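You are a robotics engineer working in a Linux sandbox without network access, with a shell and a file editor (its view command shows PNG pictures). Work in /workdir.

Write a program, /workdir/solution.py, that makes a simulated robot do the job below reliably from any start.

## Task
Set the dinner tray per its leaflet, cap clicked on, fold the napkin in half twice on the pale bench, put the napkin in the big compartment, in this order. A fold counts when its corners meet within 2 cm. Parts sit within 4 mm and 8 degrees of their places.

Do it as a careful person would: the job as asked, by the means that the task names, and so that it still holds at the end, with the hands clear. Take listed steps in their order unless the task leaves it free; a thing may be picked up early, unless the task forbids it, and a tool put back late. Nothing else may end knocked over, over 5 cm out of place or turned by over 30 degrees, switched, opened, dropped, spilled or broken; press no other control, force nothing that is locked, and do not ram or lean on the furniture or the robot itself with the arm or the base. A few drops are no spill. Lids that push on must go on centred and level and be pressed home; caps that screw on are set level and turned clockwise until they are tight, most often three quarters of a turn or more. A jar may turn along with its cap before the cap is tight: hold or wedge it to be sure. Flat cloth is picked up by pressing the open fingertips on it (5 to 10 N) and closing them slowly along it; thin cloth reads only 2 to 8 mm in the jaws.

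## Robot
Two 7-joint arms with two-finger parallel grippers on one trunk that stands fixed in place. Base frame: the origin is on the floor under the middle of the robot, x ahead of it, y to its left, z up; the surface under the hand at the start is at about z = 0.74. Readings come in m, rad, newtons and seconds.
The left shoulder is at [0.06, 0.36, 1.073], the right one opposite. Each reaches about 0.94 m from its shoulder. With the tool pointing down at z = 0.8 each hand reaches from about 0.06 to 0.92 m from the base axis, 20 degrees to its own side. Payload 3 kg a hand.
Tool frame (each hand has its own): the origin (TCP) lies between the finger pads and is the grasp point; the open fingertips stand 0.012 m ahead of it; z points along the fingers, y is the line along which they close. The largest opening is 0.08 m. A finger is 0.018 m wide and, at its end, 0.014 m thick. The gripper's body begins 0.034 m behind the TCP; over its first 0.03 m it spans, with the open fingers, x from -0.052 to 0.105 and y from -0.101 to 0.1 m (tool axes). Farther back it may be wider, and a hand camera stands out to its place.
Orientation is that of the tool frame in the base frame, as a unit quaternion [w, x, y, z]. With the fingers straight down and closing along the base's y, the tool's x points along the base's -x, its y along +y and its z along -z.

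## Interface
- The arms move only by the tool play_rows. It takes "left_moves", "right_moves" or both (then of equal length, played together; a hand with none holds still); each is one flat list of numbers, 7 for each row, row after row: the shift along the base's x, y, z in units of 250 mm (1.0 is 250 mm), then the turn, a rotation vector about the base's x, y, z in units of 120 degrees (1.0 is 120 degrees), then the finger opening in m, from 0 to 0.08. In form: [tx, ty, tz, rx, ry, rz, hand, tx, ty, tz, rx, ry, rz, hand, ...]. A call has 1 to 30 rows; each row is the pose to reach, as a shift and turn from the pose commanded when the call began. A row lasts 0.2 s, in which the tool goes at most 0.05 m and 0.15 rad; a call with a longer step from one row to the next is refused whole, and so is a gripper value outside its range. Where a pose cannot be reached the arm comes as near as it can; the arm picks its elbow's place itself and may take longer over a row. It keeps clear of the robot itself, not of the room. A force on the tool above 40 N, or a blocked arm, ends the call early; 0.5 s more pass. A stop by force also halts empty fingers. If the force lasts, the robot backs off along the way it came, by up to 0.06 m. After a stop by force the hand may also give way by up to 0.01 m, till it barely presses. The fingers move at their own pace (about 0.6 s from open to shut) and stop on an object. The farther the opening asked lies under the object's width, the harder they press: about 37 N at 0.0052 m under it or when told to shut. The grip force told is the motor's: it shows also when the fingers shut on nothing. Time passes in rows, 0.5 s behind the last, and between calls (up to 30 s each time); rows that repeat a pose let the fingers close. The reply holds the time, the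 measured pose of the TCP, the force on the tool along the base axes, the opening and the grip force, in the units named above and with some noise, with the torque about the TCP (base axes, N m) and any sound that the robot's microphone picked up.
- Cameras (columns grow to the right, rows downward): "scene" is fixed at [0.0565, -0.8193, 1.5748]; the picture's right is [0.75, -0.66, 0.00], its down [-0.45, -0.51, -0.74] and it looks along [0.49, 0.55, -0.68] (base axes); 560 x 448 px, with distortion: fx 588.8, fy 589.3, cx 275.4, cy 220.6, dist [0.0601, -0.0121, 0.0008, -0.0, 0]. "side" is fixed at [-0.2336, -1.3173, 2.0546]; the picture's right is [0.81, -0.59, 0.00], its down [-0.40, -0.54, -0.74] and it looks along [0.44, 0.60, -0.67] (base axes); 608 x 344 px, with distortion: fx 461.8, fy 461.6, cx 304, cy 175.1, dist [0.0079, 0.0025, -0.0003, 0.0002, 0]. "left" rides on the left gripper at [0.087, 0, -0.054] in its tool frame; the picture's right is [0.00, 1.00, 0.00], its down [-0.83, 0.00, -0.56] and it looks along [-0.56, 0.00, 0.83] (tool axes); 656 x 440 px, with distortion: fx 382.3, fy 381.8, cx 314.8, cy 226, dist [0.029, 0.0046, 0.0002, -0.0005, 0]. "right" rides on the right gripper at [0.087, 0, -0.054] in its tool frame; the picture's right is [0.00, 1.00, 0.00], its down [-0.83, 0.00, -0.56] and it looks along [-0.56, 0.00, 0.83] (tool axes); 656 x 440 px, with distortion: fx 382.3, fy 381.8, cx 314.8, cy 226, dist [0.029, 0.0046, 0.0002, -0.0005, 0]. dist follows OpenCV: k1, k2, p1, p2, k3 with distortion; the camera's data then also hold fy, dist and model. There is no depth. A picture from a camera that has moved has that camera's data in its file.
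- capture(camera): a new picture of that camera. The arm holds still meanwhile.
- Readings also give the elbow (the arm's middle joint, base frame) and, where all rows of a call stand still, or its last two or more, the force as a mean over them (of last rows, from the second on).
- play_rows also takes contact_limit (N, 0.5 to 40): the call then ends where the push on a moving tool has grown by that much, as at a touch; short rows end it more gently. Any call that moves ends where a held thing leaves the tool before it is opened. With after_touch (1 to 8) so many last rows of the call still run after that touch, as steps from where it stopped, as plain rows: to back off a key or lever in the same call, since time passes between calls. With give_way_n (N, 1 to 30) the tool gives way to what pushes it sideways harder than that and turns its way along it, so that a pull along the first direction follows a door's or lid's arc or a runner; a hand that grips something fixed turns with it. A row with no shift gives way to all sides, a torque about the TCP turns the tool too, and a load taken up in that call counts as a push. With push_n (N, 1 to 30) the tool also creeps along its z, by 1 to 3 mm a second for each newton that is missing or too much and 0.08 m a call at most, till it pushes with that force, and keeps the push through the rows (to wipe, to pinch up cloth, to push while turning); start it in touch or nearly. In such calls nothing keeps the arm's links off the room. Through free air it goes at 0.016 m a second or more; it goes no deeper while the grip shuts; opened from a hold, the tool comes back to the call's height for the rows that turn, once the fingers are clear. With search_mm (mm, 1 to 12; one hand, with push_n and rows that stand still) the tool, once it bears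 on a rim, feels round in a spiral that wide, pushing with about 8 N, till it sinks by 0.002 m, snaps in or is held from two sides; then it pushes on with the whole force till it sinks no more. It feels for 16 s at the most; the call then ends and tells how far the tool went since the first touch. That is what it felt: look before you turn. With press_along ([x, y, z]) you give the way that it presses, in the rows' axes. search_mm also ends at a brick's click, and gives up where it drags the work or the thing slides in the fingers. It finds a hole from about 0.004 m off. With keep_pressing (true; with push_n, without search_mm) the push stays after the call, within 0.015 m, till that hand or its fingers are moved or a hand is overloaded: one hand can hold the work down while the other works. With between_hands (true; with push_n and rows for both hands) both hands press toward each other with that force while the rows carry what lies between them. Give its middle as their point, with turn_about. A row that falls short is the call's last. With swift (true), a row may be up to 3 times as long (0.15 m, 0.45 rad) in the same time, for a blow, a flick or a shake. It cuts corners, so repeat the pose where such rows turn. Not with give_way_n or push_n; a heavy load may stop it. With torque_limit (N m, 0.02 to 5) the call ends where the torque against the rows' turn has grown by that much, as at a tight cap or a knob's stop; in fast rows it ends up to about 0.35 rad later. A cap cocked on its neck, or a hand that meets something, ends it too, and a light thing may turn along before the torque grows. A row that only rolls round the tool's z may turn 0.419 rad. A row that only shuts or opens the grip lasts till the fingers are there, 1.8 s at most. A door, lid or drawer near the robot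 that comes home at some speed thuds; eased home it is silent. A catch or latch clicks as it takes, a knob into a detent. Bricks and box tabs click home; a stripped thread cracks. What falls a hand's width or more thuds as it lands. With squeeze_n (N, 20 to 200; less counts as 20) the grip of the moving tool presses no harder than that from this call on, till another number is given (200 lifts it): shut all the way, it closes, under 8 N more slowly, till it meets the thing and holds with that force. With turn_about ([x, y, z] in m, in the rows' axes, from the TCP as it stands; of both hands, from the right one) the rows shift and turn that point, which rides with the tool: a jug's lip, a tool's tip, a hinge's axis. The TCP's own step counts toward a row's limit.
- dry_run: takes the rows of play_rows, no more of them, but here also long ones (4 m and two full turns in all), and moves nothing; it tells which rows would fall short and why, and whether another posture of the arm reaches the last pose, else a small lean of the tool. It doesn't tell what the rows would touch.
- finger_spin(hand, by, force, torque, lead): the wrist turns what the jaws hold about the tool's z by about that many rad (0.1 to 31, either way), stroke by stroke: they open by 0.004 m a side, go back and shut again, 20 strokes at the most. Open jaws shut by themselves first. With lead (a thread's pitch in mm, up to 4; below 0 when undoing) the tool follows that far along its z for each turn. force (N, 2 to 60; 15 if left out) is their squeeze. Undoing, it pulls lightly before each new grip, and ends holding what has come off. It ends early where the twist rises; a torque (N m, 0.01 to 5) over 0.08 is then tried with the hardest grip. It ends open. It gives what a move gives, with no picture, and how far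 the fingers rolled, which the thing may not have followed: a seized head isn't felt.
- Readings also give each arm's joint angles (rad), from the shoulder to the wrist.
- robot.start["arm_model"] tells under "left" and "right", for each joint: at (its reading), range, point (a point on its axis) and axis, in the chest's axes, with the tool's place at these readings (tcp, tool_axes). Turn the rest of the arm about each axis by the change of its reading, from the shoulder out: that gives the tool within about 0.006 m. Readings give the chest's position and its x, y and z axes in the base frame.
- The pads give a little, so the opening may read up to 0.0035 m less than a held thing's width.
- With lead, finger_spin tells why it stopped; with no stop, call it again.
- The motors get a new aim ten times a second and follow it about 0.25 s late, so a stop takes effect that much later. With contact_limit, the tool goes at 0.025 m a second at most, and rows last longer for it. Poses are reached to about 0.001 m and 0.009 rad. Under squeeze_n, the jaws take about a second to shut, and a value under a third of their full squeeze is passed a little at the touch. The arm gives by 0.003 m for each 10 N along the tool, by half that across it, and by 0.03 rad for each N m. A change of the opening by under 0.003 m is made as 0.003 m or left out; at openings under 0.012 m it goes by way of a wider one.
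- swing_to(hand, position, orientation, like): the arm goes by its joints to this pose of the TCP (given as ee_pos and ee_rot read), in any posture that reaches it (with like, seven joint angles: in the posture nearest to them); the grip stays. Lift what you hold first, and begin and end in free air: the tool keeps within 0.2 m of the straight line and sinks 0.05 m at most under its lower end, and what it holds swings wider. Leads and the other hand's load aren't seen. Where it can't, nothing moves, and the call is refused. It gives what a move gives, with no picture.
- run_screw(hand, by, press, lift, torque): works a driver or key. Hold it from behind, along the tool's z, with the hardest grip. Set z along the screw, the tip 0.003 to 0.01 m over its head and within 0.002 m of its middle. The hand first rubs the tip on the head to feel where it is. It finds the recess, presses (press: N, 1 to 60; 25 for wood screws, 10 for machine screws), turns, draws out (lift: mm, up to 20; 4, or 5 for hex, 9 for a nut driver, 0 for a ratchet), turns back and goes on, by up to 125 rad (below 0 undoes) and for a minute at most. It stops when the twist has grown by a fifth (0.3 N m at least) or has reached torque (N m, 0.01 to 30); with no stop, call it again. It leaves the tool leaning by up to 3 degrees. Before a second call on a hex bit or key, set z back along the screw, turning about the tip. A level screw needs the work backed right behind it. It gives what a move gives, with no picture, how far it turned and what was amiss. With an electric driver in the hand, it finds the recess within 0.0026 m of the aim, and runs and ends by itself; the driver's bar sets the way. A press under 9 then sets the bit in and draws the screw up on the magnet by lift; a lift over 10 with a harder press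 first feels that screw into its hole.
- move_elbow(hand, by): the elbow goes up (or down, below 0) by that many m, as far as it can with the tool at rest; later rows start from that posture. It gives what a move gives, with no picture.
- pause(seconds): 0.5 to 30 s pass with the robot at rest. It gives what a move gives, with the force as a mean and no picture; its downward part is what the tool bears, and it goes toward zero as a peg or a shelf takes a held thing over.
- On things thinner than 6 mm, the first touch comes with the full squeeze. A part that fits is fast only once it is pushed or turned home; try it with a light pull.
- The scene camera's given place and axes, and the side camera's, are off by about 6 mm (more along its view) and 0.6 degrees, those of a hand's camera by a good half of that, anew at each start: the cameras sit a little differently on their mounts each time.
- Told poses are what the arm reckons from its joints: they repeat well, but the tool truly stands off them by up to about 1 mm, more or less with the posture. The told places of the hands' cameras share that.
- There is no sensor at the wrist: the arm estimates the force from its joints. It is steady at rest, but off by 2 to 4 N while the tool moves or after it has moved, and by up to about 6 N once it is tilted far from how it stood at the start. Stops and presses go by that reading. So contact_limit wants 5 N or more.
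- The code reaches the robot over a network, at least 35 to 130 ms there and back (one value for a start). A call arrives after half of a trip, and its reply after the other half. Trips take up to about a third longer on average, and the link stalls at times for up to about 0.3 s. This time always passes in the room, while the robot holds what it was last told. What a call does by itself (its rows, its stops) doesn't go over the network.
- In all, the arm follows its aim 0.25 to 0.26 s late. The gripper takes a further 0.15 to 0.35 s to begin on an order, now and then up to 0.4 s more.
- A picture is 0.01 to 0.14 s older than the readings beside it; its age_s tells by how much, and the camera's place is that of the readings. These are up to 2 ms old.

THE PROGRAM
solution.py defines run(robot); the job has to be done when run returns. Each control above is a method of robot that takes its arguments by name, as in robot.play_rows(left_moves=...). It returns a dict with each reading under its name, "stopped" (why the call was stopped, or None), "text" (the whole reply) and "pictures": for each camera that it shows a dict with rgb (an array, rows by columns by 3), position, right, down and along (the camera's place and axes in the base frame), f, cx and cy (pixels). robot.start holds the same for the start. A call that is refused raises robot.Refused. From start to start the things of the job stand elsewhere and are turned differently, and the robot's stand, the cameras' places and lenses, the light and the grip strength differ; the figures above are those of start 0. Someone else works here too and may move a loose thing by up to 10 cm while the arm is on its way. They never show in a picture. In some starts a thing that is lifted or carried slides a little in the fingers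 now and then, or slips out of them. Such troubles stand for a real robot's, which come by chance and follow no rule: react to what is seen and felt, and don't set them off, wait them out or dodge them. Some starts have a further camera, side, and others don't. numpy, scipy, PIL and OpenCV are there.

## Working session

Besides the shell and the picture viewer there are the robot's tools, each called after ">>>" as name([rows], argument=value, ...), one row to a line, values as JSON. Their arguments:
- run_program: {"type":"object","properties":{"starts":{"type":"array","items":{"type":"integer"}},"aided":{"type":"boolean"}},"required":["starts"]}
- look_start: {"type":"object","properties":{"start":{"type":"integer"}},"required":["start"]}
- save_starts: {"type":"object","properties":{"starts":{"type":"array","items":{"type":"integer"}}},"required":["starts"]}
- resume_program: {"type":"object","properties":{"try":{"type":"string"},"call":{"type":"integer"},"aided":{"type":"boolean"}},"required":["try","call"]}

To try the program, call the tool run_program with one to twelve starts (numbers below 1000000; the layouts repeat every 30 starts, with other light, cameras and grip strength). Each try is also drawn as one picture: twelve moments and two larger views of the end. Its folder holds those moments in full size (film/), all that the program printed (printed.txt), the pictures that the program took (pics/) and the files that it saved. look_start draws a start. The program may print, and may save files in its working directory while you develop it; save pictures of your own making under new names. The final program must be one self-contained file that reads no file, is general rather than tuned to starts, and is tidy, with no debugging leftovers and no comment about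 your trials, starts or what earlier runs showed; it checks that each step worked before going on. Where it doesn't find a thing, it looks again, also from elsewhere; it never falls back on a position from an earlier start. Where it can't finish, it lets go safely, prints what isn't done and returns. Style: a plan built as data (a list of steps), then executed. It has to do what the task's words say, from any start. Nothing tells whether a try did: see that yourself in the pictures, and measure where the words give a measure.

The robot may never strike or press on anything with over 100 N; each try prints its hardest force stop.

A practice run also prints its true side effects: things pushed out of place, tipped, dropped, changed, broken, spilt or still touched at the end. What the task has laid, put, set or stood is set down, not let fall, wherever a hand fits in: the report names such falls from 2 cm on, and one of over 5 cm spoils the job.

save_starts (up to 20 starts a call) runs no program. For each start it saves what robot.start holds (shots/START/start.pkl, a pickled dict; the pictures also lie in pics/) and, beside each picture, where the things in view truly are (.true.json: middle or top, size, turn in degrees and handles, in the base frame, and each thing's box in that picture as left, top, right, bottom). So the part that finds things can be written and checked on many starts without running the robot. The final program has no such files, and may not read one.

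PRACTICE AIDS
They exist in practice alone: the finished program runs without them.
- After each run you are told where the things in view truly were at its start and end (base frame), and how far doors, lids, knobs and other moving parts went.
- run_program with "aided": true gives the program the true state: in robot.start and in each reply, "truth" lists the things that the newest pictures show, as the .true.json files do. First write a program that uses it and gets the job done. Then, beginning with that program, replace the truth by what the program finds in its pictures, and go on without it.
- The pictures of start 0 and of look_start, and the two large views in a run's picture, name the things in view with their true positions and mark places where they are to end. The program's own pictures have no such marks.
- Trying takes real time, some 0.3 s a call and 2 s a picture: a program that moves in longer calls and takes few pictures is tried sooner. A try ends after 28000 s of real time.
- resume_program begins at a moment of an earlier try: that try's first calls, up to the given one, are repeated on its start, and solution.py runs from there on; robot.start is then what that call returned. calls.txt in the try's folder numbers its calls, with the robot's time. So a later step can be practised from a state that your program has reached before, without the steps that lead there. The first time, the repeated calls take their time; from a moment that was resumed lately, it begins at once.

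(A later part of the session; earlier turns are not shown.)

```bash
cd /workdir; ls; ls dev tools; cat dev/base.py; cat dev/pipe.py
```

```text
dev
pics
runs
shots
solution.py
start0
tools
variant
view
dev:
__pycache__
base.py
ce.py
cl.py
cw.py
dbg.py
kin.py
pipe.py

tools:
crop.py
log.sh
montage.py
nap.sh
pics.sh
sum.sh
import math

import cv2
import numpy as np
from scipy import ndimage
from scipy.optimize import least_squares
from scipy.spatial.transform import Rotation

HANDS = ("left", "right")
UP = np.array([0.0, 0.0, 1.0])
TIP = 0.012                 # the fingertips stand this far ahead of the TCP
WIDE = 0.08                 # the largest opening
ROW_TIME = 0.2
FINGERS_DOWN = Rotation.from_quat([0.0, 1.0, 0.0, 0.0])


class Failed(Exception):
    """A step that could not be done."""


def unit(v):
    v = np.asarray(v, float)
    return v / max(np.linalg.norm(v), 1e-12)


def heading(angle):
    return np.array([math.cos(angle), math.sin(angle)])


def wrap(angle, period=2 * math.pi):
    return (angle + period / 2) % period - period / 2


def at(xy, z):
    return np.array([xy[0], xy[1], z], float)


def down(yaw=0.0, pitch=0.0):
    """Fingers down, turned by yaw; a positive pitch leans the fingertips toward the camera's side."""
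    return Rotation.from_euler("yz", [pitch, yaw]) * FINGERS_DOWN


# ---------------------------------------------------------------- arms

class Arms:
    """Moves both hands through waypoints (position, orientation, opening)."""

    def __init__(self, robot):
        self.robot = robot
        self.state = robot.start
        self.grip = {hand: min(WIDE, robot.start[hand + "_opening"]) for hand in HANDS}

    def pos(self, hand):
        return np.array(self.state[hand + "_ee_pos"], float)

    def rot(self, hand):
        w, x, y, z = self.state[hand + "_ee_rot"]
        return Rotation.from_quat([x, y, z, w])

    def opening(self, hand):
        return self.state[hand + "_opening"]

    def force(self, hand):
        return np.array(self.state[hand + "_contact_force"], float)

    def call(self, name, **arguments):
        reply = getattr(self.robot, name)(**arguments)
        if "left_ee_pos" in reply:
            self.state = reply
        return reply

    def _rows(self, paths, speed, turn_speed):
        """Cuts the legs between waypoints into rows, the same number for both hands."""
        last = {h: (self.pos(h), self.rot(h), self.grip[h]) for h in paths}
        rows = {h: [] for h in paths}
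        for leg in zip(*paths.values()):
            goals, count = {}, 1
            for hand, waypoint in zip(paths, leg):
                given = tuple(waypoint) + (None,) * (3 - len(waypoint))
                p, r, g = (old if new is None else new for old, new in zip(last[hand], given))
                goals[hand] = (np.asarray(p, float), r, g)
                count = max(count, math.ceil(np.linalg.norm(p - last[hand][0]) / (speed * ROW_TIME)),
                            math.ceil((r * last[hand][1].inv()).magnitude() / (turn_speed * ROW_TIME)))
            for hand, (p, r, g) in goals.items():
                p0, r0, _ = last[hand]
                turn = (r * r0.inv()).as_rotvec()
                rows[hand] += [(p0 + (p - p0) * k / count, Rotation.from_rotvec(turn * k / count) * r0, g)
                               for k in range(1, count + 1)]
            last = goals
        return rows

    def _flat(self, hand, rows):
        p0, r0 = self.pos(hand), self.rot(hand)
        flat = []
        for p, r, g in rows:
            flat += [*((p - p0) / 0.25), *((r * r0.inv()).as_rotvec() / math.radians(120)), np.clip(g, 0, WIDE)]
        return [float(v) for v in flat]

    def follow(self, paths, speed=0.2, turn_speed=0.6, **options):
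        """Plays {hand: waypoints}; returns why it was stopped, or None."""
        rows = self._rows(paths, speed, turn_speed)
        total = len(next(iter(rows.values())))
        size = math.ceil(total / math.ceil(total / 30))
        for first in range(0, total, size):
            part = {h: r[first:first + size] for h, r in rows.items()}
            reply = self.call("play_rows", **{h + "_moves": self._flat(h, r) for h, r in part.items()}, **options)
            for hand, r in part.items():
                self.grip[hand] = r[-1][2]
            if reply["stopped"]:
                return reply["stopped"]
            if any(np.linalg.norm(self.pos(h) - r[-1][0]) > 0.015 or (self.rot(h) * r[-1][1].inv()).magnitude() > 0.08
                   for h, r in part.items()) and "push_n" not in options:
                return "fell short"
        return None

    def move(self, hand, position=None, rotation=None, opening=None, **options):
        return self.follow({hand: [(position, rotation, opening)]}, **options)

    def shift(self, hand, by, **options):
        return self.move(hand, self.pos(hand) + by, **options)


# ---------------------------------------------------------------- pictures

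class View:
    """A picture with its camera."""

    def __init__(self, picture):
        self.rgb = np.asarray(picture["rgb"])
        self.origin = np.array(picture["position"], float)
        axes = np.array([picture["right"], picture["down"], picture["along"]], float).T
        self.axes = Rotation.from_matrix(axes).as_matrix()
        self.f = np.array([picture["f"], picture.get("fy", picture["f"])], float)
        self.centre = np.array([picture["cx"], picture["cy"]], float)
        self.dist = np.array(picture.get("dist", np.zeros(5)), float)

    def project(self, points):
        q = (np.asarray(points, float) - self.origin) @ self.axes
        depth = np.maximum(q[..., 2], 1e-3)
        x, y = np.clip(q[..., 0] / depth, -1.6, 1.6), np.clip(q[..., 1] / depth, -1.6, 1.6)
        k1, k2, p1, p2, k3 = self.dist
        r2 = x * x + y * y
        radial = 1 + r2 * (k1 + r2 * (k2 + r2 * k3))
        u = x * radial + 2 * p1 * x * y + p2 * (r2 + 2 * x * x)
        v = y * radial + p1 * (r2 + 2 * y * y) + 2 * p2 * x * y
        return np.stack([u, v], -1) * self.f + self.centre

    def rays(self, pixels):
        matrix = np.array([[self.f[0], 0, self.centre[0]], [0, self.f[1], self.centre[1]], [0, 0, 1]])
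        flat = cv2.undistortPoints(np.asarray(pixels, float).reshape(-1, 1, 2), matrix, self.dist).reshape(-1, 2)
        return np.column_stack([flat, np.ones(len(flat))]) @ self.axes.T

    def on_plane(self, pixels, z):
        rays = self.rays(pixels)
        return self.origin + rays * ((z - self.origin[2]) / rays[:, 2])[:, None]
from ce import *
class P(W):
    rec=[]
    def cap(s,c,tag='',keep=True):
        C=super().cap(c,tag); r=s.robot.last
        if keep and c in HANDS: s.rec.append((tag,c,s.robot.pic['pictures'][c],s.robot.truth,{k:v for k,v in r.items() if k.startswith(('left','right'))}))
        return C
    def save(s): pickle.dump(s.rec,open('rec.pkl','wb'))
def limits(L):
    t=[t for t in L.robot.start['truth'] if 'dinner tray leaflet' in t['name']]
    t=L.robot.thing('dinner tray leaflet') or (t[0] if t else None)
    if t is None: return 0.71
    a=D(t['yaw']); u=heading(a); n=np.array([-u[1],u[0]]); n*=np.sign(n[0]); c=np.array(t['centre'][:2])-0.0965*n
    return min(c[0]+u[0]*s for s in (-0.21,0.21))
def spreadP(L,xl,y,dx):
    A=L.A
    A.follow({'left':[look_pose([0.66+dx,0.24+dx],0.32,D(-45),D(25))+(0.08,)],'right':[([0.5,-0.15,0.95],down(D(45)),0.04)]})
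    C=L.cap('left','heap')
    A.move('left',[0.55,0.55,1.05],down(D(-45)))
    c1=C[1,:2]+0.014
    L.grab({'right':(c1,down(D(45)))},0.04)
    end=c1+(0.035,-0.145)
    A.follow({'right':[(A.pos('right')+[0,0,0.012],),(at(end,0.775),),(at(end,0.76),)]},speed=0.12)
    L.unpinch(['right'],0.04)
    A.follow({'right':[([0.5,-0.15,0.95],)],'left':[look_pose([0.65+dx,0.19+dx],0.38,D(-45),D(25))+(0.08,)]})
    C=L.cap('left','drawn')
    def spot(i,j,sg):
        u=unit(C[j,:2]-C[i,:2]); n=sg*np.array([-u[1],u[0]])
        return C[i,:2]+0.014*(u+n),down(math.atan2(*(u+n)[::-1]))
    L.grab({'left':spot(0,1,1),'right':spot(1,0,-1)},0.04)
    mid=(T(A,'left')+T(A,'right'))/2; d=T(A,'left')-T(A,'right'); a0=math.atan2(d[1],d[0]); w0=np.linalg.norm(d); print('w0',w0)
    Q=lambda x,y,z,a=D(90),w=0.268,yl=-45,yr=45: duo([x+dx,y,z],a,w,yl,yr)
    x0=min(0.63,xl-dx-0.05)
    L.go(Q(mid[0]-dx,mid[1],0.79,a0,w0),Q(mid[0]-dx,mid[1],0.91,a0),Q(0.56,0.12,1.07,(a0+D(90))/2),Q(0.5,-0.05,1.07),Q(0.5,y,1.07),Q(x0,y,1.06),speed=0.15)
    L.held()
    L.go(Q(x0,y,1.025),Q(0.50,y,0.90),Q(0.43,y,0.825,yr=0),Q(0.375,y,0.80,yr=0),Q(0.365,y,0.765,yr=0),Q(0.35,y,0.747,yr=5),speed=0.1)
    L.go(*[{h:v+(g,) for h,v in Q(0.35-g/5,y,0.747,yr=5).items()} for g in (0.014,0.022,0.03,0.04,0.04)],Q(0.345,y,0.775,yr=0),Q(0.37,y,0.81,yr=0),Q(0.42,y,0.88,yr=0),speed=0.1)
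    return L.top('laid',(0.49+dx,y),0.39)
def fold1P(L,C,xm,y0,op=0.045,side=0.014,push=14,bias=0.003):
    A=L.A
    far=np.argsort(-C[:,0])[:2]; near=[3-i for i in far]
    pf=C[far,:2].mean(0); pn=C[near,:2].mean(0); e=unit(pf-pn); a=math.atan2(-e[1],-e[0])%(2*math.pi); u=np.array([-e[1],e[0]])
    pf=pf-side*e+bias*u; pn=pn+(side+0.004)*e+bias*u; m=(pf+pn)/2; w=np.linalg.norm(pf-pn); print('w1',w,pn,pf)
    Q=lambda x,y,z,a=D(180),w=w: duo([x,y,z],a,w,-90,-90)
    L.go({'left':tp([0.42,0.05,0.92],down(0))+(op,),'right':tp([0.58,-0.3,0.92],down(0))+(op,)},Q(*m,0.82,a),Q(*m,0.765,a))
    L.go(Q(*m,0.746,a),speed=0.06); shut(L,HANDS,op,push,0.008)
    w2=min(w+0.006,0.292)
    L.go(Q(*m,0.80,a),Q(m[0],m[1]+0.04,0.915,a,w2),speed=0.1)
    h=0.16-op/2; S=lambda t,z: Q(xm,y0-t,z,w=w2)
    L.go(S(0,0.74+h+0.03),speed=0.1); L.held()
    L.go(S(0.005,0.74+h+0.005),S(h+0.015,0.765),S(h+0.03,0.75),speed=0.08)
    L.go({k:(None,None,0.025) for k in HANDS},S(h+0.03+op/2,0.755),S(h+0.03+op/2,0.85),speed=0.08)
    return L.top('fold1',(xm+0.01,y0-0.1),0.38)
def fold2P(L,C,x0,y,ahead=0.02,op=0.05,zr=0.751,ll=0,lr=-15):
    A=L.A
    far,free=scoopE2(L,C)
    d=T(A,'left')-T(A,'right'); a=math.atan2(d[1],d[0]); w=np.linalg.norm(d[:2]); m=(T(A,'left')+T(A,'right'))/2
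    Q=lambda x,y,z,a=D(90),pl=-14,pr=-14: duo([x,y,z],a,w,-90,90,pl,pr)
    L.go(Q(*m[:2],0.77,a,ll,lr),Q(0.52,y,0.88),Q(0.51,y,1.05),Q(x0,y,1.05),speed=0.12)
    L.held(); L.cap('right','hang2r'); C=L.cap('left','hang2')
    L.go(Q(x0,y,1.025),Q(x0-0.05,y,0.995),Q(x0-0.19,y,0.895),Q(x0-0.135,y,0.89),Q(x0-0.105,y,0.862),speed=0.1)
    L.cap('right','before2r'); C=L.cap('left','before2'); rel(L,C,'left',far)
    off=C[far,1].mean()-T(A,'left')[1]
    goal=lambda C: C[free,:2].mean(0)+[-ahead,-off-w/2]
    t=goal(C)
    L.go(Q(t[0]-0.06,t[1],0.855),Q(t[0]-0.022,t[1],0.805),speed=0.08); L.cap('right','mid2r'); C=L.cap('left','mid2')
    t=goal(C)
    L.go(Q(t[0]-0.004,t[1],0.77),speed=0.08); L.cap('right','low2r'); C=L.cap('left','low2')
    t=goal(C)
    L.go(Q(*t,zr),speed=0.06)
    L.cap('left','down2'); print('tips',T(A,'left'),T(A,'right'))
    unscoop2(L,{h:(1,0) for h in HANDS},op,zr,1)
    L.cap('left','open2'); L.cap('right','open2r')
    L.go({'left':tp([0.45,0.15,1.0],down(D(-90)))})
    A.move('right',*look_pose((x0-0.09,y),0.28,D(0)),0.08)
    return L.cap('right','fold2')
def transferP(L,C,dx,bite=0.06,tilt=(0.8,2.2),zc=0.785,zr=0.7555):
    A=L.A; h='right'; O=L.O; op=bite+0.012
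    p,q=sorted(O[np.argsort(O[:,1])[:2],:2],key=lambda p:p[0]); u=unit(q-p); n=np.array([u[1],-u[0]]); a=math.atan2(u[1],u[0])
    e=q; n=unit(n+u); a+=D(45); print('w3',e,np.linalg.norm(e-[0.06,-0.36]),O[:,:2].tolist())
    A.move(h,at(e-0.03*n,0.84),down(a),op)
    scoop(L,{h:(e,n,a,0)},op,bite,12,tilt)
    A.follow({h:[tp(at(T(A,h),zc),down(a))]},speed=0.05); C=L.cap(h,'up4')
    d=np.array([dx,dx,0])
    path=[tp(at(p,zc)+d,down(D(yw))) for p,yw in zip(((0.585,-0.34),(0.57,-0.48),(0.565,-0.515)),[25,0,10])]+[tp(at((0.612,-0.565),0.775)+d,down(D(45))),tp(at((0.612,-0.565),zr)+d,down(D(45)))]
    A.follow({h:path},speed=0.08); L.cap(h,'dragged')
    unscoop2(L,{h:unit([1,-1])},0.05,zr)
    A.move(h,*look_pose((0.576+dx,-0.525+dx),0.3,D(90)),0.08)
    return L.cap(h,'end')
```

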